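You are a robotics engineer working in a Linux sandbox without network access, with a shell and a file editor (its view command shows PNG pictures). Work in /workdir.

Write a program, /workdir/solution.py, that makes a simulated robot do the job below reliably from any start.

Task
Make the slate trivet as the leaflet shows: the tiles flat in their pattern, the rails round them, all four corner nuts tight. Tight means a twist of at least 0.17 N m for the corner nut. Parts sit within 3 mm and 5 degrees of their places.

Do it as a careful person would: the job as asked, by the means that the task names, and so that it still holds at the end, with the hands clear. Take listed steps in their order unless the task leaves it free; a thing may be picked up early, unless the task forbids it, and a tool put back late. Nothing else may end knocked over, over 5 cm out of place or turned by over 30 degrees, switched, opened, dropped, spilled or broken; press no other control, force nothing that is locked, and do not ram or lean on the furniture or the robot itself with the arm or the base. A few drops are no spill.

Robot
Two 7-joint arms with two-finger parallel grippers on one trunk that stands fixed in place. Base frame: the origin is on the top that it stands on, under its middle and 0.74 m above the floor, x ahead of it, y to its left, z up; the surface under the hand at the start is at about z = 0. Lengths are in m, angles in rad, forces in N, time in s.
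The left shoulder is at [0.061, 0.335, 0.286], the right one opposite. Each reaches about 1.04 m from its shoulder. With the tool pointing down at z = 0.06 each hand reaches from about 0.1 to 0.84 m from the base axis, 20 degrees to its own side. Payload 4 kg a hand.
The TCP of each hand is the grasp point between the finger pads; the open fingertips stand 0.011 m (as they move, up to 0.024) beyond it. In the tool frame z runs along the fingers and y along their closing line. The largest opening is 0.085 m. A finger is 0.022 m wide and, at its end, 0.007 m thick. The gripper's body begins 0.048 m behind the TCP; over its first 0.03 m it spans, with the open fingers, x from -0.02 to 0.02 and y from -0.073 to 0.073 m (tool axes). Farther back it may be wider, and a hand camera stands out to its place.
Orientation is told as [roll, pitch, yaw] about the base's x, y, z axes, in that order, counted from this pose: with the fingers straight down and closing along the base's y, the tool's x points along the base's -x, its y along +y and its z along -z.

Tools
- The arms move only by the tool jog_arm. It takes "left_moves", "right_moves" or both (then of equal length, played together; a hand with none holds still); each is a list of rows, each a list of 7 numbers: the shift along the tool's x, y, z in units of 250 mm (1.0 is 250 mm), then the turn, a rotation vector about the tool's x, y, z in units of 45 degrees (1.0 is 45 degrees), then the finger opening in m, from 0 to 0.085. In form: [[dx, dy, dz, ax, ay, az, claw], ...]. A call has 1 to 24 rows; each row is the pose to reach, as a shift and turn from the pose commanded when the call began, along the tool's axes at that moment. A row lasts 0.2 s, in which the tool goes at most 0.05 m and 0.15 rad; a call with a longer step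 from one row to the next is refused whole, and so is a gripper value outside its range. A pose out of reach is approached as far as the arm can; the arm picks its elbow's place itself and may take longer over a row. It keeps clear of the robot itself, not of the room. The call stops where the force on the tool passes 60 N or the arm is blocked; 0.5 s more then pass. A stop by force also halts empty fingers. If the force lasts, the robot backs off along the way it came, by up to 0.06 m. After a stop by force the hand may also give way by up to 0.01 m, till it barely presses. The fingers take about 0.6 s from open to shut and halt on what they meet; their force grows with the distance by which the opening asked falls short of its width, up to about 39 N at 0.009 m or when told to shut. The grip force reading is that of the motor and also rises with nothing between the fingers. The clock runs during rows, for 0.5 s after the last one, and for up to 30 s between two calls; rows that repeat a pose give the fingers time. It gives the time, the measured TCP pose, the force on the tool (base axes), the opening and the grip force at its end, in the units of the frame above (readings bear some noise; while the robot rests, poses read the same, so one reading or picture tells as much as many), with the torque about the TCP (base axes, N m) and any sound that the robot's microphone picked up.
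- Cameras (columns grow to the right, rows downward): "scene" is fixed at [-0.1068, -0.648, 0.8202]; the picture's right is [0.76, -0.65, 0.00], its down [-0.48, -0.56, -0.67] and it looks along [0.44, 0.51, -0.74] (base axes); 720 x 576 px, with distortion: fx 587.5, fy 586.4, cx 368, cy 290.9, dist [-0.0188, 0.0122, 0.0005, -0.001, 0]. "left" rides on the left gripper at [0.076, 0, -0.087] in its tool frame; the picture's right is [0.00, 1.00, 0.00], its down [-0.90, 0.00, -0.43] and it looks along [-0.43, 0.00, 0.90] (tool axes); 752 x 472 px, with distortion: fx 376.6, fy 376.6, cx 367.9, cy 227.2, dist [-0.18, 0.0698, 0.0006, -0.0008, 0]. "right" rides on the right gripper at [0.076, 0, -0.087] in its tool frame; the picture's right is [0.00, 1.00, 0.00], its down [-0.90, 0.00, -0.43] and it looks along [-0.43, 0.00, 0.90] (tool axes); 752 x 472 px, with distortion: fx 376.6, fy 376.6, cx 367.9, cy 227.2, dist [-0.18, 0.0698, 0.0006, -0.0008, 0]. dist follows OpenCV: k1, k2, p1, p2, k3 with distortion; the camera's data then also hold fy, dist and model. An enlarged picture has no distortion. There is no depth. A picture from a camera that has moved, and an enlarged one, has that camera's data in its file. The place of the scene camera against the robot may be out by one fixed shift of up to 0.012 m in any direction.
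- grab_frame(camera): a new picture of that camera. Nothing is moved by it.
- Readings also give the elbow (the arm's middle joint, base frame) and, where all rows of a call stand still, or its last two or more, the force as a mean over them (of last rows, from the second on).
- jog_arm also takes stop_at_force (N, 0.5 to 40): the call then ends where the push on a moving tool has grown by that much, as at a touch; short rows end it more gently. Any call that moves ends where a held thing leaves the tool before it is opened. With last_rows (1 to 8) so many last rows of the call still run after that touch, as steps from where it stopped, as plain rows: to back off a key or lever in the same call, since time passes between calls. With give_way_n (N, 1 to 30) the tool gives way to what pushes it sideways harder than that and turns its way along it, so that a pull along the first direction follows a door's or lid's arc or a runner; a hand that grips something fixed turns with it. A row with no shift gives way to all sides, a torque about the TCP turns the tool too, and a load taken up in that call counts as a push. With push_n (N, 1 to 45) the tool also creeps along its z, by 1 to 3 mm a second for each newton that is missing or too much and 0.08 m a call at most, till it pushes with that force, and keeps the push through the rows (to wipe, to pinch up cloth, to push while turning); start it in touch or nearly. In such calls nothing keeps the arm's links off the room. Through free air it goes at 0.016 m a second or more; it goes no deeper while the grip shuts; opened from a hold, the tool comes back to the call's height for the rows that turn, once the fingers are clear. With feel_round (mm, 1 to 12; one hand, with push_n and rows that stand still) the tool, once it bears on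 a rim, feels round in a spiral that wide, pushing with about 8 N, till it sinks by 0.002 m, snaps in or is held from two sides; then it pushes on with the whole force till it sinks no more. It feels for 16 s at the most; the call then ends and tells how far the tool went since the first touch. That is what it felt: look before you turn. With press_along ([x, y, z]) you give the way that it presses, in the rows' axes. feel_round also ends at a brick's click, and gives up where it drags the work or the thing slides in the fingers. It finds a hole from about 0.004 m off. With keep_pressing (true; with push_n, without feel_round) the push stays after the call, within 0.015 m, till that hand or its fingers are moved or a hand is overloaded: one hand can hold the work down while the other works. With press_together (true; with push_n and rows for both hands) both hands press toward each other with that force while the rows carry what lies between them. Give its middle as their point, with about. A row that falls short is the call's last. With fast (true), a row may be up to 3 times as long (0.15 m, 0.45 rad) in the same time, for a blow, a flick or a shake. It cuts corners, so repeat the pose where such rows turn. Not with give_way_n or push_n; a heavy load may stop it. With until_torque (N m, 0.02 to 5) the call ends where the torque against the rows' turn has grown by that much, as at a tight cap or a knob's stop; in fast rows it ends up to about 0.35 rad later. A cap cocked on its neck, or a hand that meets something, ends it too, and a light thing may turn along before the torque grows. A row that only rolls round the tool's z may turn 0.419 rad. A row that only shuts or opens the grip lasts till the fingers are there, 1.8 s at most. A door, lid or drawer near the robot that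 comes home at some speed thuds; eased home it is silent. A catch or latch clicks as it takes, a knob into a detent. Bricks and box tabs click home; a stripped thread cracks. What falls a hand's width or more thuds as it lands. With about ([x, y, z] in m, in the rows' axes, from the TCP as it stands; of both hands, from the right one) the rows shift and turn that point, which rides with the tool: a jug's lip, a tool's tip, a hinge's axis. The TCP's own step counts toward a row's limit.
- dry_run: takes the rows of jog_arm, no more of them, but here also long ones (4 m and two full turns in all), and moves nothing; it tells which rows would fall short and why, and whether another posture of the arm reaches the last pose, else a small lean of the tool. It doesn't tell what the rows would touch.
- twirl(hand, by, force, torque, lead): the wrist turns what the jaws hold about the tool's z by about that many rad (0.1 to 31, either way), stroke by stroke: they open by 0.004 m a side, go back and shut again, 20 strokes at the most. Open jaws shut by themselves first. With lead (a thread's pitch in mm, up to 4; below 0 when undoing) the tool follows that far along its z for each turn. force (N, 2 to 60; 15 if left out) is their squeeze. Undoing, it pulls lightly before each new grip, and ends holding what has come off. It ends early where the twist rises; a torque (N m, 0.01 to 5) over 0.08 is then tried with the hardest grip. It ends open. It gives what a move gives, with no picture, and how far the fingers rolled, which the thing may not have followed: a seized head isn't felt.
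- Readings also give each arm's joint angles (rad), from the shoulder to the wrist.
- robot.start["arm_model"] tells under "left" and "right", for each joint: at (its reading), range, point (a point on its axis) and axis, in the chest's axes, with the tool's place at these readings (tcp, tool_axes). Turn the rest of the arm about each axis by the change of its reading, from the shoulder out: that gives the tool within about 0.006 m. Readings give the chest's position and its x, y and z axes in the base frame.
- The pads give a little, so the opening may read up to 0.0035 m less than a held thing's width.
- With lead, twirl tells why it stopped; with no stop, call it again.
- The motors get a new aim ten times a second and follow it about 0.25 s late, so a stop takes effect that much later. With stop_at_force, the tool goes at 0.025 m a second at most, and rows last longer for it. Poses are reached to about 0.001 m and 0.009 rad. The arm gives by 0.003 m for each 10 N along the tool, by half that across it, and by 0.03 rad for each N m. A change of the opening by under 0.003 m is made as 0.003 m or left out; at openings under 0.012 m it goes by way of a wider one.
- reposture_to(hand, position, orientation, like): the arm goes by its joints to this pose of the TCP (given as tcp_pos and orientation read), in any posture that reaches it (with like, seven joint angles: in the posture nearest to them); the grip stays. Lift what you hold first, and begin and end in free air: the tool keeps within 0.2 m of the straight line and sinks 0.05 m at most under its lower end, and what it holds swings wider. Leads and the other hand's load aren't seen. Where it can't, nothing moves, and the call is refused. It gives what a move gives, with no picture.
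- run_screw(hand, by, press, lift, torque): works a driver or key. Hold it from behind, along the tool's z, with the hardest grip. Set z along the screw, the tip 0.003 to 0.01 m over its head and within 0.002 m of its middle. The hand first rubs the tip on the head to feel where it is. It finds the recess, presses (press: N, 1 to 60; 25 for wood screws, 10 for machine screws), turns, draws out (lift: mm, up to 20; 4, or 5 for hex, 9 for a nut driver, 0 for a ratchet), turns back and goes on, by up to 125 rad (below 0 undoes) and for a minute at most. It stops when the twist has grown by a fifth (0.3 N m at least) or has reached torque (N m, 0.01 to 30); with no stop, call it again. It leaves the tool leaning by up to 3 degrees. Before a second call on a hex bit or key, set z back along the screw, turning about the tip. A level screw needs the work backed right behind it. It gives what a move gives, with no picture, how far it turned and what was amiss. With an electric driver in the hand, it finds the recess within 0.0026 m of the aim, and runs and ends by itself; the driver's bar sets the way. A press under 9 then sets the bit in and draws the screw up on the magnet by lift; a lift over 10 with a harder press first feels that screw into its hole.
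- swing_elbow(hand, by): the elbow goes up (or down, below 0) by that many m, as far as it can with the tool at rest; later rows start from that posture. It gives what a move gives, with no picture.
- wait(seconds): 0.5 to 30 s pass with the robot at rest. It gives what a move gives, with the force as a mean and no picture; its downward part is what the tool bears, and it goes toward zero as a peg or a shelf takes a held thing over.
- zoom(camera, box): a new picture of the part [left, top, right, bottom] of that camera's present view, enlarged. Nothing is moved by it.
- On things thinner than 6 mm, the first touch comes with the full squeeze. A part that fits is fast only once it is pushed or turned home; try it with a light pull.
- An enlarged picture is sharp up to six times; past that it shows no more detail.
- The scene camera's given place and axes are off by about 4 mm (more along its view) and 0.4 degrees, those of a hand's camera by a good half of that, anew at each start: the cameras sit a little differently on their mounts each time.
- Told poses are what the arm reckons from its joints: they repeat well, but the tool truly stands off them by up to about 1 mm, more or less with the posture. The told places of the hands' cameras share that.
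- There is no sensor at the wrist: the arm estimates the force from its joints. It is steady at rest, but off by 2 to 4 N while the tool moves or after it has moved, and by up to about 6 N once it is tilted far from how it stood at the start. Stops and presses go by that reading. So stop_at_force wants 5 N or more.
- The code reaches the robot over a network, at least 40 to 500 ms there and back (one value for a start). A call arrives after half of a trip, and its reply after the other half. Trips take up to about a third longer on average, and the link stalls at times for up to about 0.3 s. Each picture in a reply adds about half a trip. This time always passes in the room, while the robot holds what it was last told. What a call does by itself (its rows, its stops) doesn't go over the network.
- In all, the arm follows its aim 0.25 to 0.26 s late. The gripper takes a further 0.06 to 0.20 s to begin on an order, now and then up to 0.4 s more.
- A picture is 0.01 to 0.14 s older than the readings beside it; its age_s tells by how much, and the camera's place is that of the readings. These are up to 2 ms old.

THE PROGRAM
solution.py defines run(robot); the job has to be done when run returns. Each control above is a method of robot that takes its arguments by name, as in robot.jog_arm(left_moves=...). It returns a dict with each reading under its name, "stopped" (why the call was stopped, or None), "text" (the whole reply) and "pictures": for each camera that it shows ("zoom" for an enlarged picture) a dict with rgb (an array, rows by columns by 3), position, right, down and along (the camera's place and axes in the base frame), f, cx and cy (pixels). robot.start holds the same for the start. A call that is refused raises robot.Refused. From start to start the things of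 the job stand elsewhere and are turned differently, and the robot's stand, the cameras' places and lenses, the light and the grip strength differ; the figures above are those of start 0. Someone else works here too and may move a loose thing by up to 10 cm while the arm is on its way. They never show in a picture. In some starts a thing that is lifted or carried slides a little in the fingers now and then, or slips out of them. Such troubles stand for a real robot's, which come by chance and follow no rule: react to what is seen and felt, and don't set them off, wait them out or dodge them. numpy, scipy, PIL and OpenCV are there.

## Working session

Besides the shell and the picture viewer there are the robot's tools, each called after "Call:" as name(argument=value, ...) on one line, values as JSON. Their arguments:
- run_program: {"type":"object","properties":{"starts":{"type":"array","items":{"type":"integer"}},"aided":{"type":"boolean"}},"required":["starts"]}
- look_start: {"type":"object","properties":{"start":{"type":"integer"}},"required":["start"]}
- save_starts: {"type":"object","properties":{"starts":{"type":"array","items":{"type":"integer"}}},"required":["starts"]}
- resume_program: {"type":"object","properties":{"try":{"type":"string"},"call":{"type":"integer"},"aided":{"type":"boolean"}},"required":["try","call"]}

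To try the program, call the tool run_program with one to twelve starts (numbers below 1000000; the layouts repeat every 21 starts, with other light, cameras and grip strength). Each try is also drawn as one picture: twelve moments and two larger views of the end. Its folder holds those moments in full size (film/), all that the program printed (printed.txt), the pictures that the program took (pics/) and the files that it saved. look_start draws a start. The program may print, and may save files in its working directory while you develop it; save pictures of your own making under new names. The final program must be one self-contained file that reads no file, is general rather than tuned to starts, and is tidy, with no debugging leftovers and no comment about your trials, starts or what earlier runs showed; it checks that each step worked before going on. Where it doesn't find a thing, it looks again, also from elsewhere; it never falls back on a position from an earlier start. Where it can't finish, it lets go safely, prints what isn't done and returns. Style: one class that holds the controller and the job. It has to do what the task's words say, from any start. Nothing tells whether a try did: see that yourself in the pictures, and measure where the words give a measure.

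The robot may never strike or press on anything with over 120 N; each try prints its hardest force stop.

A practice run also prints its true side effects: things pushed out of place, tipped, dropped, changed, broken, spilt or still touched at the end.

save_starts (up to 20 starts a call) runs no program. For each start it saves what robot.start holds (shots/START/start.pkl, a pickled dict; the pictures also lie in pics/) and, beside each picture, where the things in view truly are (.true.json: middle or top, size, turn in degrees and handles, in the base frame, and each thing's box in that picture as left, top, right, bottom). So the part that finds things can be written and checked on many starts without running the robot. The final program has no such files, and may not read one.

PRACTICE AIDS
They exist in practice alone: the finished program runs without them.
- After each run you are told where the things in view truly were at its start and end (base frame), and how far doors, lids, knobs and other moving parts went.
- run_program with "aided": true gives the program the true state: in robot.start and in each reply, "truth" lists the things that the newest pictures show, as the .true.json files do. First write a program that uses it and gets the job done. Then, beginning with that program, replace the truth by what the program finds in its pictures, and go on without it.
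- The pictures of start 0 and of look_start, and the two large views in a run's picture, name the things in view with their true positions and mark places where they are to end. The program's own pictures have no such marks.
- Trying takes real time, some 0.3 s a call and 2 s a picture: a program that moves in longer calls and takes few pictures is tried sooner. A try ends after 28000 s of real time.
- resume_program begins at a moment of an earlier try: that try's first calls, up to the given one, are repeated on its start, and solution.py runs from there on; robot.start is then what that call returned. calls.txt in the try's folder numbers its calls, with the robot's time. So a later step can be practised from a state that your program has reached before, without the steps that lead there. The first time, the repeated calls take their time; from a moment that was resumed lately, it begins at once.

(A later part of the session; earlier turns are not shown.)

```bash
cd /workdir && wc -l src/*.py && cat build.sh && cat src/a_head.py
```

```text
   351 src/a_head.py
   198 src/b_vision.py
   212 src/c_find.py
   159 src/d_arm.py
   993 src/e_job.py
  1913 total
#!/bin/bash
# usage: build.sh [extra dev file]
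cd /workdir
python - "$@" <<'P'
import glob,sys
parts=[open(f).read().rstrip('\n') for f in sorted(glob.glob('src/[a-e]_*.py'))]+[open(f).read().rstrip('\n') for f in sys.argv[1:]]
open('solution.py','w').write('\n\n\n'.join(parts)+'\n')
P
python -c "import ast;ast.parse(open('solution.py').read())" && wc -l solution.py
"""Assemble the slate trivet of the leaflet with two arms and their hand cameras."""
import itertools
from contextlib import suppress
from types import SimpleNamespace as Item

import cv2
import numpy as np
from scipy import ndimage
from scipy.linalg import eigvalsh
from scipy.optimize import least_squares
from scipy.spatial import Delaunay
from scipy.spatial.distance import cdist
from scipy.spatial.transform import Rotation

HANDS = ("left", "right")
TURN = 2 * np.pi

# The kit (m). Board axes: x along its length, origin in the middle of its top.
BOARD_LENGTH, BOARD_WIDTH, BOARD_HEIGHT, SLAB_HEIGHT = 0.276, 0.192, 0.020, 0.0163
FIELD_X, FIELD_Y = 0.112, 0.070
STUD_X, STUD_Y, STUD_HEIGHT, STUD_RADIUS = 0.125, 0.083, 0.029, 0.003
TILE_HEIGHT, TILE_INSET = 0.012, 0.0007
RAIL_WIDTH, RAIL_HEIGHT, LAP_LENGTH, HOLE_RADIUS = 0.026, 0.016, 0.0265, 0.0037
NUT_RADIUS, NUT_HEIGHT, NUT_COLLAR, THREAD_LENGTH, THREAD_PITCH = 0.0127, 0.014, 0.004, 0.006, 0.001
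BEVEL = 0.00015
PAGE_WIDTH, PAGE_HEIGHT, PAGE_LEAN, STAND_DEPTH = 0.420, 0.306, 0.51, 0.2
PAGE_DRAWINGS = list(itertools.product((-0.134, 0, 0.134), (0.046, 0.131, 0.218)))

# The robot (m, rad).
WIDE_OPEN, DRAG_OPENING, PUSH_OPENING, FINGER_HALF, HAND_LENGTH = 0.085, 0.014, 0.03, 0.011, 0.310
ROW_SHIFT, ROW_TURN, ROW_ROLL, MOST_ROWS = 0.04, 0.13, 0.41, 24
ROW_UNITS = np.repeat([0.25, np.pi / 4], 3)
TOOL_DOWN = np.diag([-1.0, 1.0, -1.0, 1.0])
TRAVEL_HEIGHT = 0.062


# ---------------------------------------------------------------- poses

def pose(x=0.0, y=0.0, z=0.0, yaw=0.0):
    c, s = np.cos(yaw), np.sin(yaw)
    return np.array([[c, -s, 0, x], [s, c, 0, y], [0, 0, 1, z], [0, 0, 0, 1.0]])


def screw(six):
    """The pose with this shift and rotation vector."""
    out = np.eye(4)
    out[:3, :3] = Rotation.from_rotvec(six[3:]).as_matrix()
    out[:3, 3] = six[:3]
    return out


def unscrew(frame):
    return np.r_[frame[:3, 3], Rotation.from_matrix(frame[:3, :3]).as_rotvec()]


def inverse(frame):
    out = np.eye(4)
    out[:3, :3] = frame[:3, :3].T
    out[:3, 3] = -frame[:3, :3].T @ frame[:3, 3]
    return out


def carry(frame, points):
    return np.asarray(points) @ frame[:3, :3].T + frame[:3, 3]


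def heading(frame):
    return np.arctan2(frame[1, 0], frame[0, 0])


def wrap(angle, period=TURN):
    return (angle + period / 2) % period - period / 2


def unit(vectors):
    return vectors / np.maximum(np.linalg.norm(vectors, axis=-1, keepdims=True), 1e-12)


def levelled(frame, z=None):
    return pose(frame[0, 3], frame[1, 3], frame[2, 3] if z is None else z, heading(frame))


def raised(frame, by):
    return pose(z=by) @ frame


def tilted(angle):
    """A tool that points down, tipped about its closing line toward its camera's side."""
    return TOOL_DOWN @ screw([0, 0, 0, 0, angle, 0])


# ---------------------------------------------------------------- shapes

EDGE, LINE, RIM = 0, 1, 2
UP, DOWN = np.array([0, 0, 1.0]), np.array([0, 0, -1.0])


def rectangle(x0, x1, y0, y1):
    return np.array([[x0, y0], [x1, y0], [x1, y1], [x0, y1]], float)


def circle(x, y, radius, corners):
    angles = np.arange(corners) * TURN / corners
    return np.c_[x + radius * np.cos(angles), y + radius * np.sin(angles)]


def prism(outline, bottom, top):
    """A convex solid over a counter-clockwise outline, with its bounding planes."""
    along = unit(np.roll(outline, -1, 0) - outline)
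    outward = np.c_[along[:, 1], -along[:, 0], np.zeros(len(along))]
    normals = np.vstack([outward, [0, 0, 1], [0, 0, -1]])
    offsets = np.r_[(outward[:, :2] * outline).sum(1), top, -bottom]
    corners = np.vstack([np.c_[outline, np.full(len(outline), z)] for z in (bottom, top)])
    return Item(outline=outline, bottom=bottom, top=top, normals=normals, offsets=offsets, corners=corners)


def placed(solid, frame):
    normals = solid.normals @ frame[:3, :3].T
    return Item(normals=normals, offsets=solid.offsets + normals @ frame[:3, 3], corners=carry(frame, solid.corners))


def outside(solid, points):
    """How far points are outside a convex solid at least (below 0 inside)."""
    return (points @ solid.normals.T - solid.offsets).max(-1)


def hides(solid, points, eye, grow=0.0):
    """Which lines of sight from the points to the eye pass through the solid."""
    near = points @ solid.normals.T - solid.offsets - grow
    far = solid.normals @ eye - solid.offsets - grow
    crossing = near / np.where(np.abs(near - far) < 1e-12, 1e-12, near - far)
    enter = np.where((near > 0) & (far <= 0), crossing, 0).max(1)
    leave = np.where((near <= 0) & (far > 0), crossing, 1).min(1)
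    return (enter < leave) & ~((near > 0) & (far > 0)).any(1)


def gaps(solids, others, shifts=np.zeros((1, 3))):
    """The least gap between solids and others for each shift (below 0 if they overlap); headroom counts fourfold."""
    least, reach = np.full(len(shifts), 0.05), np.abs(shifts).max() * 1.5 + 0.05
    for solid, other in itertools.product(solids, others):
        normals = np.vstack([other.normals, -solid.normals])
        normals = normals * np.where(np.abs(normals[:, 2:]) > 0.99, 4, 1)
        apart = (solid.corners @ normals.T).min(0) - (other.corners @ normals.T).max(0)
        if apart.max() < reach:
            least = np.minimum(least, (apart + shifts @ normals.T).max(1))
    return least


def free_ways(solid, others, shifts):
    """Along which shifts a solid slides without running into others."""
    free = np.ones(len(shifts), bool)
    for other in others:
        allowed = min(0.0, gaps([solid], [other])[0]) - 0.0002
        for share in (0.03, 0.1, 0.2, 0.35, 0.5, 0.65, 0.8, 1.0):
            free &= gaps([solid], [other], share * shifts) > allowed
    return free


def level_grid(reach, step):
    steps = np.arange(-round(reach / step), round(reach / step) + 1) * step
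    return np.dstack(np.meshgrid(steps, steps, [0.0])).reshape(-1, 3)


def strokes(a, b, spacing, face, other, role, trim=0.0012):
    """Short pieces of the edge a-b between two faces: middle, direction, half length, normals, role."""
    a, b = np.array([a, b], float) - BEVEL * (face + other) * (role == EDGE)
    length = np.linalg.norm(b - a)
    trim = min(trim, 0.15 * length)
    count = max(1, int(round((length - 2 * trim) / spacing)))
    half = (length - 2 * trim) / count / 2
    along = (b - a) / length
    return [np.r_[a + along * (trim + (2 * k + 1) * half), along, half, face, other, role] for k in range(count)]


def shape(solids, spacing, extra=(), uprights=True):
    """Solids together with the pieces of their edges that lie on the outside."""
    rows = []
    for solid in solids:
        count = len(solid.outline)
        own = []
        for k in range(count):
            a, b, side = solid.outline[k], solid.outline[(k + 1) % count], solid.normals[k]
            own += strokes([*a, solid.top], [*b, solid.top], spacing, UP, side, EDGE)
            own += strokes([*a, solid.bottom], [*b, solid.bottom], spacing, DOWN, side, EDGE)
            if uprights:
                own += strokes([*b, solid.bottom], [*b, solid.top], 0.02, solid.normals[(k + 1) % count], side, EDGE)
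        rows += [row for row in own if all(outside(other, row[:3]) > 2 * BEVEL for other in solids if other is not solid)]
    widest = max(solids, key=lambda solid: np.ptp(solid.outline[:, 0]))
    return Item(solids=solids, edges=np.array(rows + list(extra)), outline=widest.outline, top=solids[-1].top,
                body=prism(widest.outline, solids[0].bottom, solids[-1].top))


def joined(pieces):
    """One model out of several, each given with its pose."""
    edges, solids = [], []
    for model, frame in pieces:
        rows = model.edges.copy()
        rows[:, :3] = carry(frame, rows[:, :3])
        for first in (3, 7, 10):
            rows[:, first:first + 3] = rows[:, first:first + 3] @ frame[:3, :3].T
        edges.append(rows)
        solids += [placed(solid, frame) for solid in model.solids]
    return Item(edges=np.vstack(edges), solids=solids)


def top_face(model):
    """The edges round a model's top, which is all that shows of a tile between its neighbours."""
    ring = np.c_[model.outline, np.full(len(model.outline), model.top)]
    rows = [row for a, b in zip(ring, np.roll(ring, -1, 0)) for row in strokes(a, b, 0.006, UP, UP, RIM)]
    return Item(solids=[], edges=np.array(rows))


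def rim(x, y, z, radius):
    ring = circle(x, y, radius / np.cos(np.pi / 12), 12)
    return [row for a, b in zip(ring, np.roll(ring, -1, 0)) for row in strokes([*a, z], [*b, z], 1, UP, UP, RIM, 0.0003)]


def rail_shape(length, lap_on_top):
    half, side, middle = length / 2, RAIL_WIDTH / 2, length / 2 - LAP_LENGTH
    low, high = (0, RAIL_HEIGHT / 2), (RAIL_HEIGHT / 2, RAIL_HEIGHT)
    whole, inner = rectangle(-half, half, -side, side), rectangle(-middle, middle, -side, side)
    solids = [prism(inner if lap_on_top else whole, *low), prism(whole if lap_on_top else inner, *high)]
    top = RAIL_HEIGHT if lap_on_top else RAIL_HEIGHT / 2
    return shape(solids, 0.007, rim(half - side, 0, top, HOLE_RADIUS) + rim(side - half, 0, top, HOLE_RADIUS))


def board_shape():
    a, h = FIELD_Y, FIELD_Y / 2
    lines = [((a, 0), (h, h)), ((h, h), (0, a)), ((0, a), (-h, h)), ((-h, h), (-a, 0)), ((0, 0), (h, h)),
             ((0, 0), (-h, h)), ((a, 0), (a, a)), ((a, 0), (a, -a)), ((a, 0), (FIELD_X, 0))]
    marks = [row for sign in (1, -1) for p, q in np.array(lines) * sign
             for row in strokes([*p, 0], [*q, 0], 0.007, UP, UP, LINE, 0.004)]
    slab = prism(rectangle(-BOARD_LENGTH / 2, BOARD_LENGTH / 2, -BOARD_WIDTH / 2, BOARD_WIDTH / 2), -SLAB_HEIGHT, 0)
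    return shape([slab], 0.010, marks)


def page_shape():
    xs, ys = np.linspace(-0.201, 0.201, 4), np.linspace(0.007, 0.2735, 4)
    lines = [((x, ys[0]), (x, ys[-1])) for x in xs] + [((xs[0], y), (xs[-1], y)) for y in ys]
    return Item(solids=[], edges=np.array([row for p, q in lines for row in strokes([*p, 0], [*q, 0], 0.02, UP, UP, LINE)]))


SQUARE_HALF = FIELD_Y / np.sqrt(8) - TILE_INSET
END_HALF_X, END_HALF_Y = (FIELD_X - FIELD_Y) / 2 - TILE_INSET, FIELD_Y / 2 - TILE_INSET
CORNER_LEG, CORNER_CLIP = FIELD_Y - TILE_INSET * (2 + np.sqrt(2)), 0.004
CORNER_MIDDLE = CORNER_LEG / 3
CORNER_OUTLINE = np.array([[CORNER_CLIP, 0], [CORNER_LEG - CORNER_CLIP, 0], [CORNER_LEG - CORNER_CLIP, CORNER_CLIP],
                           [CORNER_CLIP, CORNER_LEG - CORNER_CLIP], [0, CORNER_LEG - CORNER_CLIP],
                           [0, CORNER_CLIP]]) - CORNER_MIDDLE
SQUARE = shape([prism(rectangle(-SQUARE_HALF, SQUARE_HALF, -SQUARE_HALF, SQUARE_HALF), 0, TILE_HEIGHT)], 0.006)
END = shape([prism(rectangle(-END_HALF_X, END_HALF_X, -END_HALF_Y, END_HALF_Y), 0, TILE_HEIGHT)], 0.006)
CORNER = shape([prism(CORNER_OUTLINE, 0, TILE_HEIGHT)], 0.006)
NUT = shape([prism(circle(0, 0, NUT_RADIUS, 24), NUT_COLLAR, NUT_HEIGHT)], 1, rim(0, 0, NUT_HEIGHT, 0.0034), uprights=False)
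BOARD, PAGE = board_shape(), page_shape()
STUDS = [prism(circle(x, y, STUD_RADIUS, 8), 0, STUD_HEIGHT) for x in (STUD_X, -STUD_X) for y in (STUD_Y, -STUD_Y)]
PAGE_MOUNTING = screw([0, 0, 0.003, np.pi / 2 - PAGE_LEAN, 0, 0])
PAGE_TOP = PAGE_HEIGHT * PAGE_MOUNTING[1:3, 1]
LEAFLET = placed(prism(np.array([[0, 0], [STAND_DEPTH, 0], PAGE_TOP + (0.004, 0), PAGE_TOP]),
                       -PAGE_WIDTH / 2, PAGE_WIDTH / 2), np.eye(4)[[2, 0, 1, 3]])
WALL = prism(rectangle(-3, 3, 0, 1), -1, 3)


def kind(model, period, width, grips, tips=0.002, tilt=0.5, release=0.0005, touches=((0, 0),)):
    """A kind of part.

    period: the turn after which it looks the same (0 for a round one); width: the opening that holds it;
    grips: x, y and yaw of the fingers on it; tips: their height over its bottom; tilt: how far the tool may lean
    when it lays the part; release: how high over its seat it is let go; touches: where fingertips can drag it.
    """
    return Item(shape=model, period=period, width=width, grips=grips, tips=tips, tilt=tilt, release=release,
                touches=touches)


# A rail is held so that the camera looks down on the hole at one end.
CORNER_GRIP = (CORNER_LEG + CORNER_CLIP) / 4 - CORNER_MIDDLE
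SQUARE_KIND = kind(SQUARE, np.pi / 2, 2 * SQUARE_HALF, [(0, 0, 0)])
END_KIND = kind(END, np.pi, 2 * END_HALF_X, [(0, 0, np.pi / 2)])
KINDS = {
    "long rail": kind(rail_shape(BOARD_LENGTH, False), np.pi, RAIL_WIDTH, [(-0.05, 0, 0)], 0.005, 0.25, 0.002,
                      [(0, 0), (0.09, 0), (-0.09, 0)]),
    "short rail": kind(rail_shape(BOARD_WIDTH, True), np.pi, RAIL_WIDTH, [(-0.01, 0, 0)], 0.008, 0.0, 0.0055,
                       [(0, 0), (0.06, 0), (-0.06, 0)]),
    "orange tile": SQUARE_KIND,
    "green tile": SQUARE_KIND,
    "beige tile": kind(CORNER, TURN, (CORNER_LEG - CORNER_CLIP) / np.sqrt(2),
                       [(CORNER_GRIP, CORNER_GRIP, yaw) for yaw in (0.75 * np.pi, -0.25 * np.pi)],
                       touches=[(-0.0025, -0.0025)]),
    "grey tile": END_KIND,
    "black tile": END_KIND,
    "nut": kind(NUT, 0.0, 0.024, [(0, 0, 0)], tilt=0.0, release=THREAD_LENGTH),
}


def leaflet_steps():
    """The leaflet's steps in their order, each with the seats of its parts in board axes."""
    corner, half = FIELD_Y - TILE_INSET - CORNER_MIDDLE, FIELD_Y / 2
    # End tiles keep clear of the short rails, and the first of a pair goes against the long rail to leave room.
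    end, snug = (FIELD_X + FIELD_Y) / 2 - 0.0005, half + 0.001
    steps = [[("long rail", pose(0, STUD_Y))],
             [("orange tile", pose(0, half, 0, np.pi / 4))],
             [("green tile", pose(half, 0, 0, np.pi / 4))],
             [("beige tile", pose(corner, corner, 0, np.pi)), ("beige tile", pose(corner, -corner, 0, np.pi / 2))],
             [("black tile", pose(end, snug))],
             [("grey tile", pose(end, -half))],
             [("short rail", pose(STUD_X, 0, 0, np.pi / 2))],
             [("nut", pose(STUD_X, y, RAIL_HEIGHT)) for y in (STUD_Y, -STUD_Y)]]
    return [[Item(name=name, frame=pose(yaw=turn) @ frame, laid=None, done=False, rounds=0)
             for turn in (0, np.pi) for name, frame in step] for step in steps]


def loose_part(name, frame):
    """A part that lies about, how far away it was last seen from, and how often it has been slid or reached for."""
    return Item(name=name, frame=frame, distance=np.inf, slides=0, reaches=0)


def body(name, frame):
    return placed(KINDS[name].shape.body, frame)


def nearest_turn(name, frame, reference):
    """Of a part's poses that look the same, the one that is turned most like the reference."""
    period, turn = KINDS[name].period, heading(inverse(frame) @ reference)
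    return frame @ pose(yaw=turn - wrap(turn, period) if period else turn)


def ways_to_hold(name, most_tilt):
    """Tool poses in a part's axes: one row for each way to hold it, with all its turns that look the same."""
    sort = KINDS[name]
    turns = np.arange(0, TURN - 0.01, sort.period or TURN / 10)
    return np.array([[pose(yaw=turn) @ pose(x, y, sort.tips, yaw)
                      @ pose(-FINGER_HALF * np.sin(tilt), 0, FINGER_HALF * abs(np.sin(tilt)))
                      @ tilted(tilt) @ pose(z=-tip_length(sort.width)) for turn in turns]
                     for x, y, yaw in sort.grips for tilt in (0, 0.25, -0.25, 0.5, -0.5, 0.8, -0.8)
                     if abs(tilt) <= most_tilt])


def tip_length(opening):
    """How far the fingertips stand beyond the TCP: they swing on links."""
    return 0.0243 - 0.0574 * (1 - np.sqrt(1 - (opening / 0.1148 - 0.1) ** 2))


def finger_solids(tool, opening):
    """Pad and holder of each finger."""
    tip, solids = tip_length(opening), []
    for sign in (1, -1):
        for half, inner, outer, front in ((FINGER_HALF, 0, 0.007, tip), (0.0072, 0.007, 0.0132, tip - 0.006)):
            y0, y1 = sorted((sign * (opening / 2 + inner), sign * (opening / 2 + outer)))
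            solids.append(placed(prism(rectangle(-half, half, y0, y1), tip - 0.038, front), tool))
    return solids
```

```bash
cd /workdir && cat src/b_vision.py
```

```text
# ---------------------------------------------------------------- pictures

# Tones are the logs of brightness, of red over blue and of red over green.
TONE_MIX = np.array([[1 / 3, 1, 1], [1 / 3, 0, -1], [1 / 3, -1, 0]], np.float32)
STEP = 0.5


def make_view(picture, frame=None):
    """A picture with its camera."""
    if frame is None:
        frame = np.eye(4)
        axes = np.array([picture["right"], picture["down"], picture["along"]], float).T
        frame[:3, :3] = Rotation.from_matrix(axes).as_matrix()
        frame[:3, 3] = picture["position"]
    rgb = np.asarray(picture["rgb"], np.float32) + 12
    return Item(light=rgb ** 1.8, tones=np.log(rgb) @ TONE_MIX, frame=frame, blocked=np.zeros(rgb.shape[:2], np.uint8),
                focal=np.array([picture["f"], picture.get("fy", picture["f"])], float),
                centre=np.array([picture["cx"], picture["cy"]], float),
                dist=np.array(picture.get("dist", np.zeros(5)), float))


def project(view, points):
    """Pixels of points given in the base frame; what is behind the camera lands far outside."""
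    local = (points - view.frame[:3, 3]) @ view.frame[:3, :3]
    depth = np.maximum(local[..., 2], 1e-3)
    x, y = np.clip(local[..., 0] / depth, -4, 4), np.clip(local[..., 1] / depth, -4, 4)
    k1, k2, p1, p2, k3 = view.dist
    rr = x * x + y * y
    held = np.minimum(rr, 2.2)
    radial = 1 + held * (k1 + held * (k2 + held * k3))
    bent = np.stack([x * radial + 2 * p1 * x * y + p2 * (rr + 2 * x * x),
                     y * radial + p1 * (rr + 2 * y * y) + 2 * p2 * x * y], -1)
    return np.where(local[..., 2:] > 1e-3, bent * view.focal + view.centre, -1e4)


def on_level(view, pixels, z):
    """Where the rays through these pixels meet the level z."""
    matrix = np.array([[view.focal[0], 0, view.centre[0]], [0, view.focal[1], view.centre[1]], [0, 0, 1]])
    flat = cv2.undistortPointsIter(np.asarray(pixels, float).reshape(-1, 1, 2), matrix, view.dist, None, None,
                                   (3, 30, 1e-8)).reshape(-1, 2)
    rays = np.c_[flat, np.ones(len(flat))] @ view.frame[:3, :3].T
    return view.frame[:3, 3] + rays * ((z - view.frame[2, 3]) / np.minimum(rays[:, 2], -1e-3))[:, None]


def in_sight(view, pixels, border=4):
    height, width = view.blocked.shape
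    x, y = pixels[..., 0], pixels[..., 1]
    inside = (x >= border) & (x < width - border) & (y >= border) & (y < height - border)
    return inside & (view.blocked[np.clip(y, 0, height - 1).astype(int), np.clip(x, 0, width - 1).astype(int)] == 0)


def sample(image, pixels):
    grid = pixels.reshape(pixels.shape[0], -1, 2).astype(np.float32)
    values = cv2.remap(image, grid, None, cv2.INTER_LINEAR, borderMode=cv2.BORDER_REPLICATE)
    return values.reshape(*pixels.shape[:-1], *image.shape[2:])


def block_out(view, corners, grow=0):
    """Mark the convex hull of these points as hidden."""
    ahead = (corners - view.frame[:3, 3]) @ view.frame[:3, 2] > 0.01
    if ahead.sum() >= 3:
        hull = cv2.convexHull(project(view, corners[ahead]).round().astype(np.int32))
        cv2.fillConvexPoly(view.blocked, hull, 1)
        if grow:
            cv2.polylines(view.blocked, [hull], True, 1, 2 * grow)


def block_fingers(view, tool, opening):
    grow = int(round(view.focal[0] / 110))
    for solid in finger_solids(tool, opening):
        block_out(view, solid.corners, grow)
    side, tip = opening / 2, tip_length(opening)
    inner = [(0.014, side + 0.002, tip - 0.04), (0.014, side + 0.014, tip - 0.04), (0.019, 0.006, -0.075), (0.019, 0.025, -0.075)]
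    outer = [(0.014, side + 0.01, tip - 0.047), (0.014, side + 0.031, tip - 0.046), (0.014, 0.025, -0.075), (0.014, 0.066, -0.075)]
    palm = [(0.0375, y, z) for y in (0, 0.015) for z in (-0.0646, -0.075)]
    for link, sign in itertools.product((inner, outer, palm), (1, -1)):
        block_out(view, carry(tool, [(face * x, sign * y, z) for x, y, z in link for face in (1, -1)]), grow)


def block_balls(view, balls):
    """Mark what these balls (x, y, z, radius) hide."""
    for *centre, radius in balls:
        away = centre - view.frame[:3, 3]
        if np.linalg.norm(away) > 1.2 * radius:
            across = unit(np.cross(away, view.frame[:3, 1]))
            ring = circle(0, 0, radius / np.sqrt(1 - radius ** 2 / (away @ away)), 12)
            block_out(view, centre + ring @ np.array([across, unit(np.cross(away, across))]))


def visible_edges(view, model, frame, blockers):
    """The pieces of a model's edges that the camera sees, which of them form its outline, and what share of it."""
    eye = carry(inverse(frame), view.frame[:3, 3])
    edges = model.edges
    sight = unit(eye - edges[:, :3])
    first, second = (sight * edges[:, 7:10]).sum(1), (sight * edges[:, 10:13]).sum(1)
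    outline = (first > 0) != (second > 0)
    keep = outline | (np.minimum(first, second) > 0.12)
    keep &= np.abs((sight * edges[:, 3:6]).sum(1)) < 0.9
    for solid in model.solids:
        keep &= ~hides(solid, edges[:, :3], eye, -2 * BEVEL)
    outline |= edges[:, 13] != EDGE
    facing = max(1, (keep & outline).sum())
    for sign in (-1, 1):
        ends = carry(frame, edges[:, :3] + sign * edges[:, 3:6] * edges[:, 6:7])
        keep &= in_sight(view, project(view, ends))
        for solid in blockers:
            keep &= ~hides(solid, ends, view.frame[:3, 3], 0.0004)
    return edges[keep], outline[keep], (keep & outline).sum() / facing


def edge_pixels(view, edges, frame):
    """Nine pixels along each piece of edge, and its normal in the picture."""
    spread = np.linspace(-1, 1, 9)[None, :, None]
    pixels = project(view, carry(frame, edges[:, None, :3] + spread * (edges[:, 3:6] * edges[:, 6:7])[:, None]))
    along = unit(pixels[:, -1] - pixels[:, 0])
    return pixels, np.c_[-along[:, 1], along[:, 0]]


def edge_responses(view, edges, pixels, normals, reach):
    """The contrast found across each piece of edge at each offset."""
    pad, count = 8, int(np.ceil(reach / STEP))
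    offsets = np.arange(-count - pad, count + pad + 1) * STEP
    spots = pixels[:, None] + offsets[None, :, None, None] * normals[:, None, None]
    profile = sample(view.light, spots).mean(2)
    level = ndimage.uniform_filter1d(ndimage.maximum_filter1d(profile, 2 * pad + 1, axis=1), 3, axis=1)
    slopes = ndimage.gaussian_filter1d(profile, 1.5, axis=1, order=1) / level
    steps = 4 * np.linalg.norm(slopes @ TONE_MIX * (1, 1.6, 2.2), axis=2)
    lines = 14 * (ndimage.gaussian_filter1d(profile, 2.0, axis=1, order=2) / level).mean(2)
    response = np.where(edges[:, 13:] == LINE, np.maximum(lines, 0), steps) * in_sight(view, spots[:, :, 4], 1)
    return offsets[pad:-pad], response[:, pad:-pad]


def best_match(jacobian, strengths, offsets, slack, finest):
    """The change of pose that lays most edge pieces on found edges, by a search from coarse to fine."""
    dice, index = np.random.default_rng(0), np.arange(len(jacobian))
    changes = np.vstack([np.zeros(6), dice.normal(size=(1500, 6)) * slack])
    width = max(finest, offsets[-1] / 6)
    while True:
        span = int(np.ceil(1.5 * width / STEP))
        dome = -0.4 * (np.arange(-span, span + 1) * STEP / width) ** 2
        near = ndimage.grey_dilation(strengths, structure=dome[None], mode="constant").clip(0)
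        near[:, [0, -1]] = 0
        bins = np.clip((changes @ jacobian.T - offsets[0]) / STEP + 0.5, 0, len(offsets) - 1).astype(int)
        score = near[index, bins].sum(1) - 0.15 * ((changes / slack) ** 2).sum(1)
        changes = changes[np.argsort(-score)[:50]]
        if width <= finest:
            return changes[0]
        scaled = jacobian * slack / (0.6 * width)
        spread = np.linalg.cholesky(np.linalg.inv(scaled.T @ scaled / len(scaled) + 4 * np.eye(6)))
        changes = np.vstack([changes, changes.repeat(30, 0) + dice.normal(size=(1500, 6)) @ spread.T * slack])
        width = max(finest, 0.6 * width)


def fit(view, model, frame, slack, blockers=()):
    """Fit a model to the edges of a picture.

    slack gives, for each shift and turn in the model's own axes, how far the guess may be out.
    The result holds the pose, the share of the outline that was found, and the pose's uncertainty.
    """
    slack, start = np.maximum(np.array(slack, float), 1e-7), frame
    finest = max(0.7, 0.00025 * view.focal[0] / np.linalg.norm(frame[:3, 3] - view.frame[:3, 3]))
    for stage, leeway in enumerate((slack, slack / 4, slack * 0)):
        edges, outline, whole = visible_edges(view, model, frame, blockers)
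        if outline.sum() < 4:
            return Item(frame=start, share=0.0, whole=0.0, seen=0, doubt=slack)
        pixels, normals = edge_pixels(view, edges, frame)
        nudges = [project(view, carry(frame @ screw(1e-5 * axis), edges[:, :3])) for axis in np.eye(6)]
        jacobian = np.stack([((nudged - pixels[:, 4]) * normals).sum(1) / 1e-5 for nudged in nudges], 1)
        reach = min(70, 2.2 * np.linalg.norm(jacobian * leeway, axis=1).max() + 3 * finest)
        offsets, response = edge_responses(view, edges, pixels, normals, reach)
        peaks = np.where(response >= ndimage.maximum_filter1d(response, 3), response, 0)
        strengths = peaks ** 2 / (peaks ** 2 + 0.1 ** 2) * np.where(outline, 1.0, 0.4)[:, None]
        if stage < 2:
            frame = frame @ screw(best_match(jacobian, strengths, offsets, leeway, finest))
    drift, change, index = unscrew(inverse(start) @ frame), np.zeros(6), np.arange(len(edges))
    for _ in range(6):
        nearness = np.exp(-0.5 * ((offsets - (jacobian @ change)[:, None]) / finest) ** 2)
        best = np.clip((strengths * nearness).argmax(1), 1, len(offsets) - 2)
        before, peak, after = (response[index, best + k] for k in (-1, 0, 1))
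        found = offsets[best] + STEP * np.clip(0.5 * (before - after) / np.minimum(before - 2 * peak + after, -1e-6), -1, 1)
        miss = (found - jacobian @ change) / finest
        weight = strengths[index, best] / (1 + miss ** 2) ** 2 / finest ** 2
        normal = jacobian.T @ (weight[:, None] * jacobian) + np.diag(1 / slack ** 2)
        change = np.linalg.solve(normal, jacobian.T @ (weight * found) - drift / slack ** 2)
    good = (np.abs(miss) < 1.6) & (peaks[index, best] > 0.06)
    # A long part matches along its sides wherever it slides, so the least supported direction caps the share.
    across = unit(jacobian[:, :2])
    weakest = eigvalsh(*(across[pieces].T @ across[pieces] + 1.5 * np.eye(2) for pieces in (good & outline, outline)))[0]
    return Item(frame=frame @ screw(change), share=min(good[outline].mean(), weakest + 0.3), whole=whole, edges=edges,
                seen=int(outline.sum()), good=good, outline=outline, normals=normals, weakest=weakest,
                pixels=pixels[:, 4] + normals * found[:, None], doubt=np.sqrt(np.diag(np.linalg.inv(normal))))


def misses(view, result, frame):
    """By how many millimetres the edges found in a fit miss the model, were it at this pose."""
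    points = carry(frame, result.edges[result.good, :3])
    across = ((project(view, points) - result.pixels[result.good]) * result.normals[result.good]).sum(1)
    return 1000 * across * np.linalg.norm(points - view.frame[:3, 3], axis=1) / view.focal[0]
```

```bash
cd /workdir && cat src/c_find.py
```

```text
# ---------------------------------------------------------------- finding things

# Lowest and highest tones of each thing against the bare table.
COLOURS = {name: np.array(ranges).T for name, ranges in {
    "table": [(-0.5, 0.25), (-0.08, 0.1), (-0.05, 0.05)],
    "board": [(-0.65, -0.1), (0.36, 0.68), (0.12, 0.28)],
    "long rail": [(-1.6, -0.3), (0.25, 0.95), (0.22, 0.65)],
    "short rail": [(-1.6, -0.3), (0.25, 0.95), (0.22, 0.65)],
    "orange tile": [(-0.85, -0.25), (0.55, 1.1), (0.29, 0.52)],
    "green tile": [(-1.2, -0.15), (-0.2, 0.05), (-0.35, -0.11)],
    "beige tile": [(-0.6, 0.05), (0.14, 0.31), (0.02, 0.13)],
    "grey tile": [(-0.62, -0.2), (-0.18, -0.045), (-0.05, 0.03)],
    "black tile": [(-2.2, -0.72), (-0.15, 0.08), (-0.05, 0.07)],
    "nut": [(-1.7, 0.5), (0.3, 1.5), (-0.05, 0.38)],
}.items()}


def likeness(name, tones):
    low, high = COLOURS[name]
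    return np.clip(np.minimum(tones - low, high - tones) / (0.2, 0.065, 0.05) + 1, 0, 1).min(-1)


def table_tint(view):
    """The tones of the bare table: the least warm of the bright colours in the picture."""
    tones = view.tones[::4, ::4][view.blocked[::4, ::4] == 0]
    tones = tones[tones[:, 0] > np.percentile(tones[:, 0], 95) - 0.4]
    return np.median(tones[np.abs(tones[:, 1] - np.percentile(tones[:, 1], 15)) < 0.08], 0)


def lighting(tones):
    """How bright the bare table would be where the table or the board shows these tones."""
    return tones[..., 0] + 0.35 * np.clip(tones[..., 1] / 0.5, 0, 1)


def chart(view, z, middle, radius, cell):
    """A picture laid out on the level z as seen from straight above, in tones against the table."""
    steps = np.arange(-radius, radius, cell)
    points = np.dstack(np.meshgrid(middle[0] + steps, middle[1] + steps, [z]))
    pixels = project(view, points)
    seen = in_sight(view, pixels) & (unit(view.frame[:3, 3] - points)[..., 2] > 0.3)
    tones = sample(cv2.GaussianBlur(view.tones, (0, 0), 0.8), pixels) - view.tint.astype(np.float32)
    window = np.ones((2 * int(0.04 / cell) + 1,) * 2, np.uint8)
    light = cv2.dilate(np.where(seen, lighting(tones), -9).astype(np.float32), window)
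    light = cv2.erode(np.where(seen, light, 9).astype(np.float32), window)
    bare = (seen & (np.abs(tones[..., 1]) < 0.1) & (tones[..., 0] > light - 0.1)).astype(np.float32)
    size = (int(0.12 / cell),) * 2
    tones[..., 1:] -= cv2.blur(tones[..., 1:] * bare[..., None], size) / (cv2.blur(bare, size)[..., None] + 0.05)
    tones[..., 0] -= np.maximum(light, -1.0)
    return Item(points=points, tones=tones, seen=seen, cell=cell)


def best_places(plan, evidence, model, period, band, least):
    """Poses, best first, where the evidence fills a model's outline and is lacking round it."""
    size = np.linalg.norm(model.outline, axis=1).max()
    steps = np.arange(-int((size + band) / plan.cell) - 1, int((size + band) / plan.cell) + 2) * plan.cell
    grid, column = np.dstack(np.meshgrid(steps, steps, [0.0])), prism(model.outline, -1, 1)
    yaws = np.linspace(0, period, max(1, int(period * size / (0.7 * band))), endpoint=False)
    best, best_yaw = np.full(evidence.shape, -1.0, np.float32), np.zeros(evidence.shape)
    for yaw in yaws:
        distance = outside(placed(column, pose(yaw=yaw)), grid)
        inner, outer = distance < -0.15 * band, (distance > 0.3 * band) & (distance < 1.2 * band)
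        kernel = (inner / inner.sum() - outer / outer.sum()).astype(np.float32)
        score = cv2.filter2D(evidence.astype(np.float32), -1, kernel, borderType=cv2.BORDER_CONSTANT)
        best_yaw[score > best] = yaw
        best = np.maximum(best, score)
    peaks = np.argwhere((best > least) & (best >= ndimage.maximum_filter(best, int(0.025 / plan.cell))))
    peaks = sorted(map(tuple, peaks), key=lambda peak: -best[peak])
    return [pose(*plan.points[peak][:2], 0, best_yaw[peak]) for peak in peaks[:8]]


def colour_fit(view, name, frame):
    """How well a part's top has its colour, how far that runs on past a side, and how bare its surroundings are."""
    model = KINDS[name].shape
    outline, normals = model.outline, model.body.normals[:-2, :2]
    middles = (outline + np.roll(outline, -1, 0)) / 2

    def tones_at(points, z):
        pixels = project(view, carry(frame, np.c_[points, np.full(len(points), z)]))
        return sample(view.tones, pixels[None])[0] - view.tint, in_sight(view, pixels)

    ring, seen = tones_at(np.vstack([p + d * normals for p in (outline, middles) for d in (0.014, 0.024)]), 0)
    top, shown = tones_at(np.vstack([f * p for p in (outline, middles) for f in (0.45, 0.6, 0.75)]), model.top)
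    if seen.sum() < 4 or shown.sum() < 4:
        return 0.0, 1.0, 0.0
    white = np.array([np.percentile(lighting(ring[seen]), 70), 0, 0])
    bare = np.maximum(likeness("table", ring[seen] - white), likeness("board", ring[seen] - white))
    beyond = [tones_at(middles + 0.008 * normals, z) for z in (0, model.top)]
    spill = np.min([likeness(name, tones - white) * visible for tones, visible in beyond], 0)
    return likeness(name, top[shown] - white).mean(), spill.max(), bare.mean() * (white[0] > -0.9)


def hue_fit(view, name, frame):
    """How much of a part's top has its hue, however bright it is; from close by, colours may look paler."""
    model = KINDS[name].shape
    ring = np.vstack([model.outline, (model.outline + np.roll(model.outline, -1, 0)) / 2])
    points = np.vstack([np.c_[share * ring, np.full(len(ring), model.top)] for share in (0.45, 0.6, 0.75)])
    pixels = project(view, carry(frame, points))
    tones = sample(view.tones, pixels[None])[0][in_sight(view, pixels)] - view.tint
    tones[:, 0] = COLOURS[name][:, 0].mean()
    return max(likeness(name, tones * (1, gain, gain)).mean() for gain in (1, 1.4)) if len(tones) else 0.0


def find_parts(view, names, middle, radius, level=0.0, blockers=()):
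    """The parts of these kinds that lie on a level within a square round the middle."""
    plan, found = chart(view, level + 0.008, middle, radius, 0.002), []
    for name in names:
        kind = KINDS[name]
        size = np.abs(kind.shape.outline).max()
        slack = (max(0.003, 0.08 * size), 0.003, 0.0005, 0, 0, min(0.08, 0.002 / size) if kind.period else 0)
        for guess in best_places(plan, likeness(name, plan.tones) * plan.seen, kind.shape, kind.period, 0.009, 0.42):
            result = fit(view, kind.shape, raised(guess, level), slack, blockers)
            match, spill, bare = colour_fit(view, name, result.frame)
            merit = result.share * result.whole * match * min(1.0, bare / 0.8) * (1 - 0.5 * spill)
            if result.share > 0.65 and result.whole > 0.85 and merit > 0.5:
                found.append((merit + 3 * size, loose_part(name, levelled(result.frame, level))))
    kept = []
    for _, part in sorted(found, key=lambda pair: -pair[0]):
        if not any(overlap(part, other) for other in kept):
            kept.append(part)
    return kept


def apart(part, other):
    return np.linalg.norm(part.frame[:2, 3] - other.frame[:2, 3])


def overlap(part, other):
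    """Whether the middle of one of two parts lies within the other."""
    return any(outside(placed(prism(KINDS[a.name].shape.outline, -1, 1), levelled(a.frame)), b.frame[:3, 3]) < 0.003
               for a, b in ((part, other), (other, part)))


def fit_together(views, model, guess, slack, mounting):
    """Fit a thing that stands on the table to several pictures: its place and how many edges bear it out.

    The model's pose is the place times its mounting.
    """
    spread = np.array([0.01, 0.01, 0.05])
    fits = [(view, fit(view, model, guess @ mounting, slack)) for view in views]
    fits = [(view, result) for view, result in fits if result.share > 0.45]

    def moved(change):
        return guess @ pose(change[0], change[1], 0, change[2])

    def misfit(change):
        rows = [view.trust * misses(view, result, moved(change) @ mounting) for view, result in fits]
        return np.concatenate(rows + [change / spread])

    change = least_squares(misfit, np.zeros(3), x_scale=spread, loss="soft_l1").x
    return moved(change), sum(view.trust * result.share ** 2 * result.seen for view, result in fits)


def find_board(views):
    """The pose of the bare board; None if it isn't seen."""
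    plans = [chart(view, BOARD_HEIGHT, (0.35, 0), 0.6, 0.004) for view in views]
    weights = [plan.seen * view.trust for plan, view in zip(plans, views)]
    evidence = sum((2 * likeness("board", plan.tones) - 1) * weight for plan, weight in zip(plans, weights))
    found = [fit_together(views, BOARD, guess, (0.007, 0.007, 0, 0, 0, 0.04), pose(z=BOARD_HEIGHT))
             for guess in best_places(plans[0], evidence / (sum(weights) + 0.05), BOARD, np.pi, 0.014, 0.6)]
    place, support = max(found, key=lambda pair: pair[1], default=(None, 0))
    return raised(place, BOARD_HEIGHT) if support > 25 else None


def drawing_score(views, stances):
    """For each x, y and yaw of the leaflet, how many drawings on white paper are seen where they should be."""
    cell = [(0, 0), (0.02, 0.01), (-0.02, 0.01), (0.02, -0.01), (-0.02, -0.01),
            (0.058, -0.02), (-0.058, -0.02), (0.058, 0.005), (-0.058, 0.005)]
    right, back, up = carry(PAGE_MOUNTING, [(x + dx, y + dy, 0) for x, y in PAGE_DRAWINGS for dx, dy in cell]).T
    x, y, yaw = stances.T[:, :, None]
    points = np.stack([x + right * np.cos(yaw) - back * np.sin(yaw), y + right * np.sin(yaw) + back * np.cos(yaw),
                       up + 0 * x], -1)
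    total = 0
    for view in views:
        pixels = project(view, points).reshape(len(stances), -1, len(cell), 2)
        seen, tones = in_sight(view, pixels), sample(view.tones, pixels) - view.tint
        white = tones[..., 0] - 1.5 * np.abs(tones[..., 1])
        paper = np.where(seen[..., 5:], white[..., 5:], 1).min(2)
        ink = (np.clip((paper[..., None] - white[..., :5]) / 0.25 - 0.4, -0.5, 1) * seen[..., :5]).mean(2)
        total = total + (np.where(paper > -0.9, ink, -0.3) * seen[..., 5:].mean(2) ** 0.5).sum(1)
    return total


def find_leaflet(views, board):
    """The middle of the leaflet's foot (y toward its back) along a side of the board; None if it isn't seen."""
    dice = np.random.default_rng(0)
    along, back, turn = dice.uniform((-0.25, 0.09, -0.35), (0.25, 0.28, 0.35), (16000, 3)).T
    side = dice.choice([-1, 1], len(along))
    feet = carry(board, np.c_[along, back * side, 0 * along])
    stances = np.c_[feet[:, :2], heading(board) + turn + np.pi * (side < 0)]
    for spread in np.outer((1, 1, 0.5, 0.25), (0.01, 0.01, 0.04)):
        stances = stances[np.argsort(-drawing_score(views, stances))[:100]]
        stances = np.vstack([stances, stances.repeat(20, 0) + dice.normal(size=(2000, 3)) * spread])
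    scores = drawing_score(views, stances)
    if scores.max() < 4:
        return None
    x, y, yaw = stances[scores.argmax()]
    return fit_together(views, PAGE, pose(x, y, 0, yaw), (0.007, 0.003, 0.006, 0.008, 0.025, 0.012), PAGE_MOUNTING)[0]


def find_wall(views, leaflet):
    """The foot of the wall behind the leaflet (y into it), where the bright table ends; None if it isn't seen."""
    turns, depths = np.arange(-0.25, 0.25, 0.008), np.arange(0.12, 0.5, 0.004)
    grid = np.dstack(np.meshgrid(np.arange(-0.7, 0.7, 0.008), depths, [0.0]))
    scores = np.zeros((len(turns), len(depths) - 4))
    for view, (k, turn) in itertools.product(views, enumerate(turns)):
        pixels = project(view, carry(leaflet @ pose(yaw=turn), grid))
        tones, seen = sample(view.tones, pixels) - view.tint, in_sight(view, pixels)
        drop = tones[:-4, :, 0] - np.minimum(tones[3:-1, :, 0], tones[4:, :, 0])
        table = (np.abs(tones[:-4, :, 1]) < 0.15) & (tones[:-4, :, 0] > -1.0)
        scores[k] += (np.clip(drop / 0.25 - 0.6, -0.6, 1) * table * seen[:-4] * seen[4:]).sum(1)
    k, row = np.unravel_index(scores.argmax(), scores.shape)
    return leaflet @ pose(yaw=turns[k]) @ pose(y=depths[row + 2]) if scores.max() > 15 else None
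```

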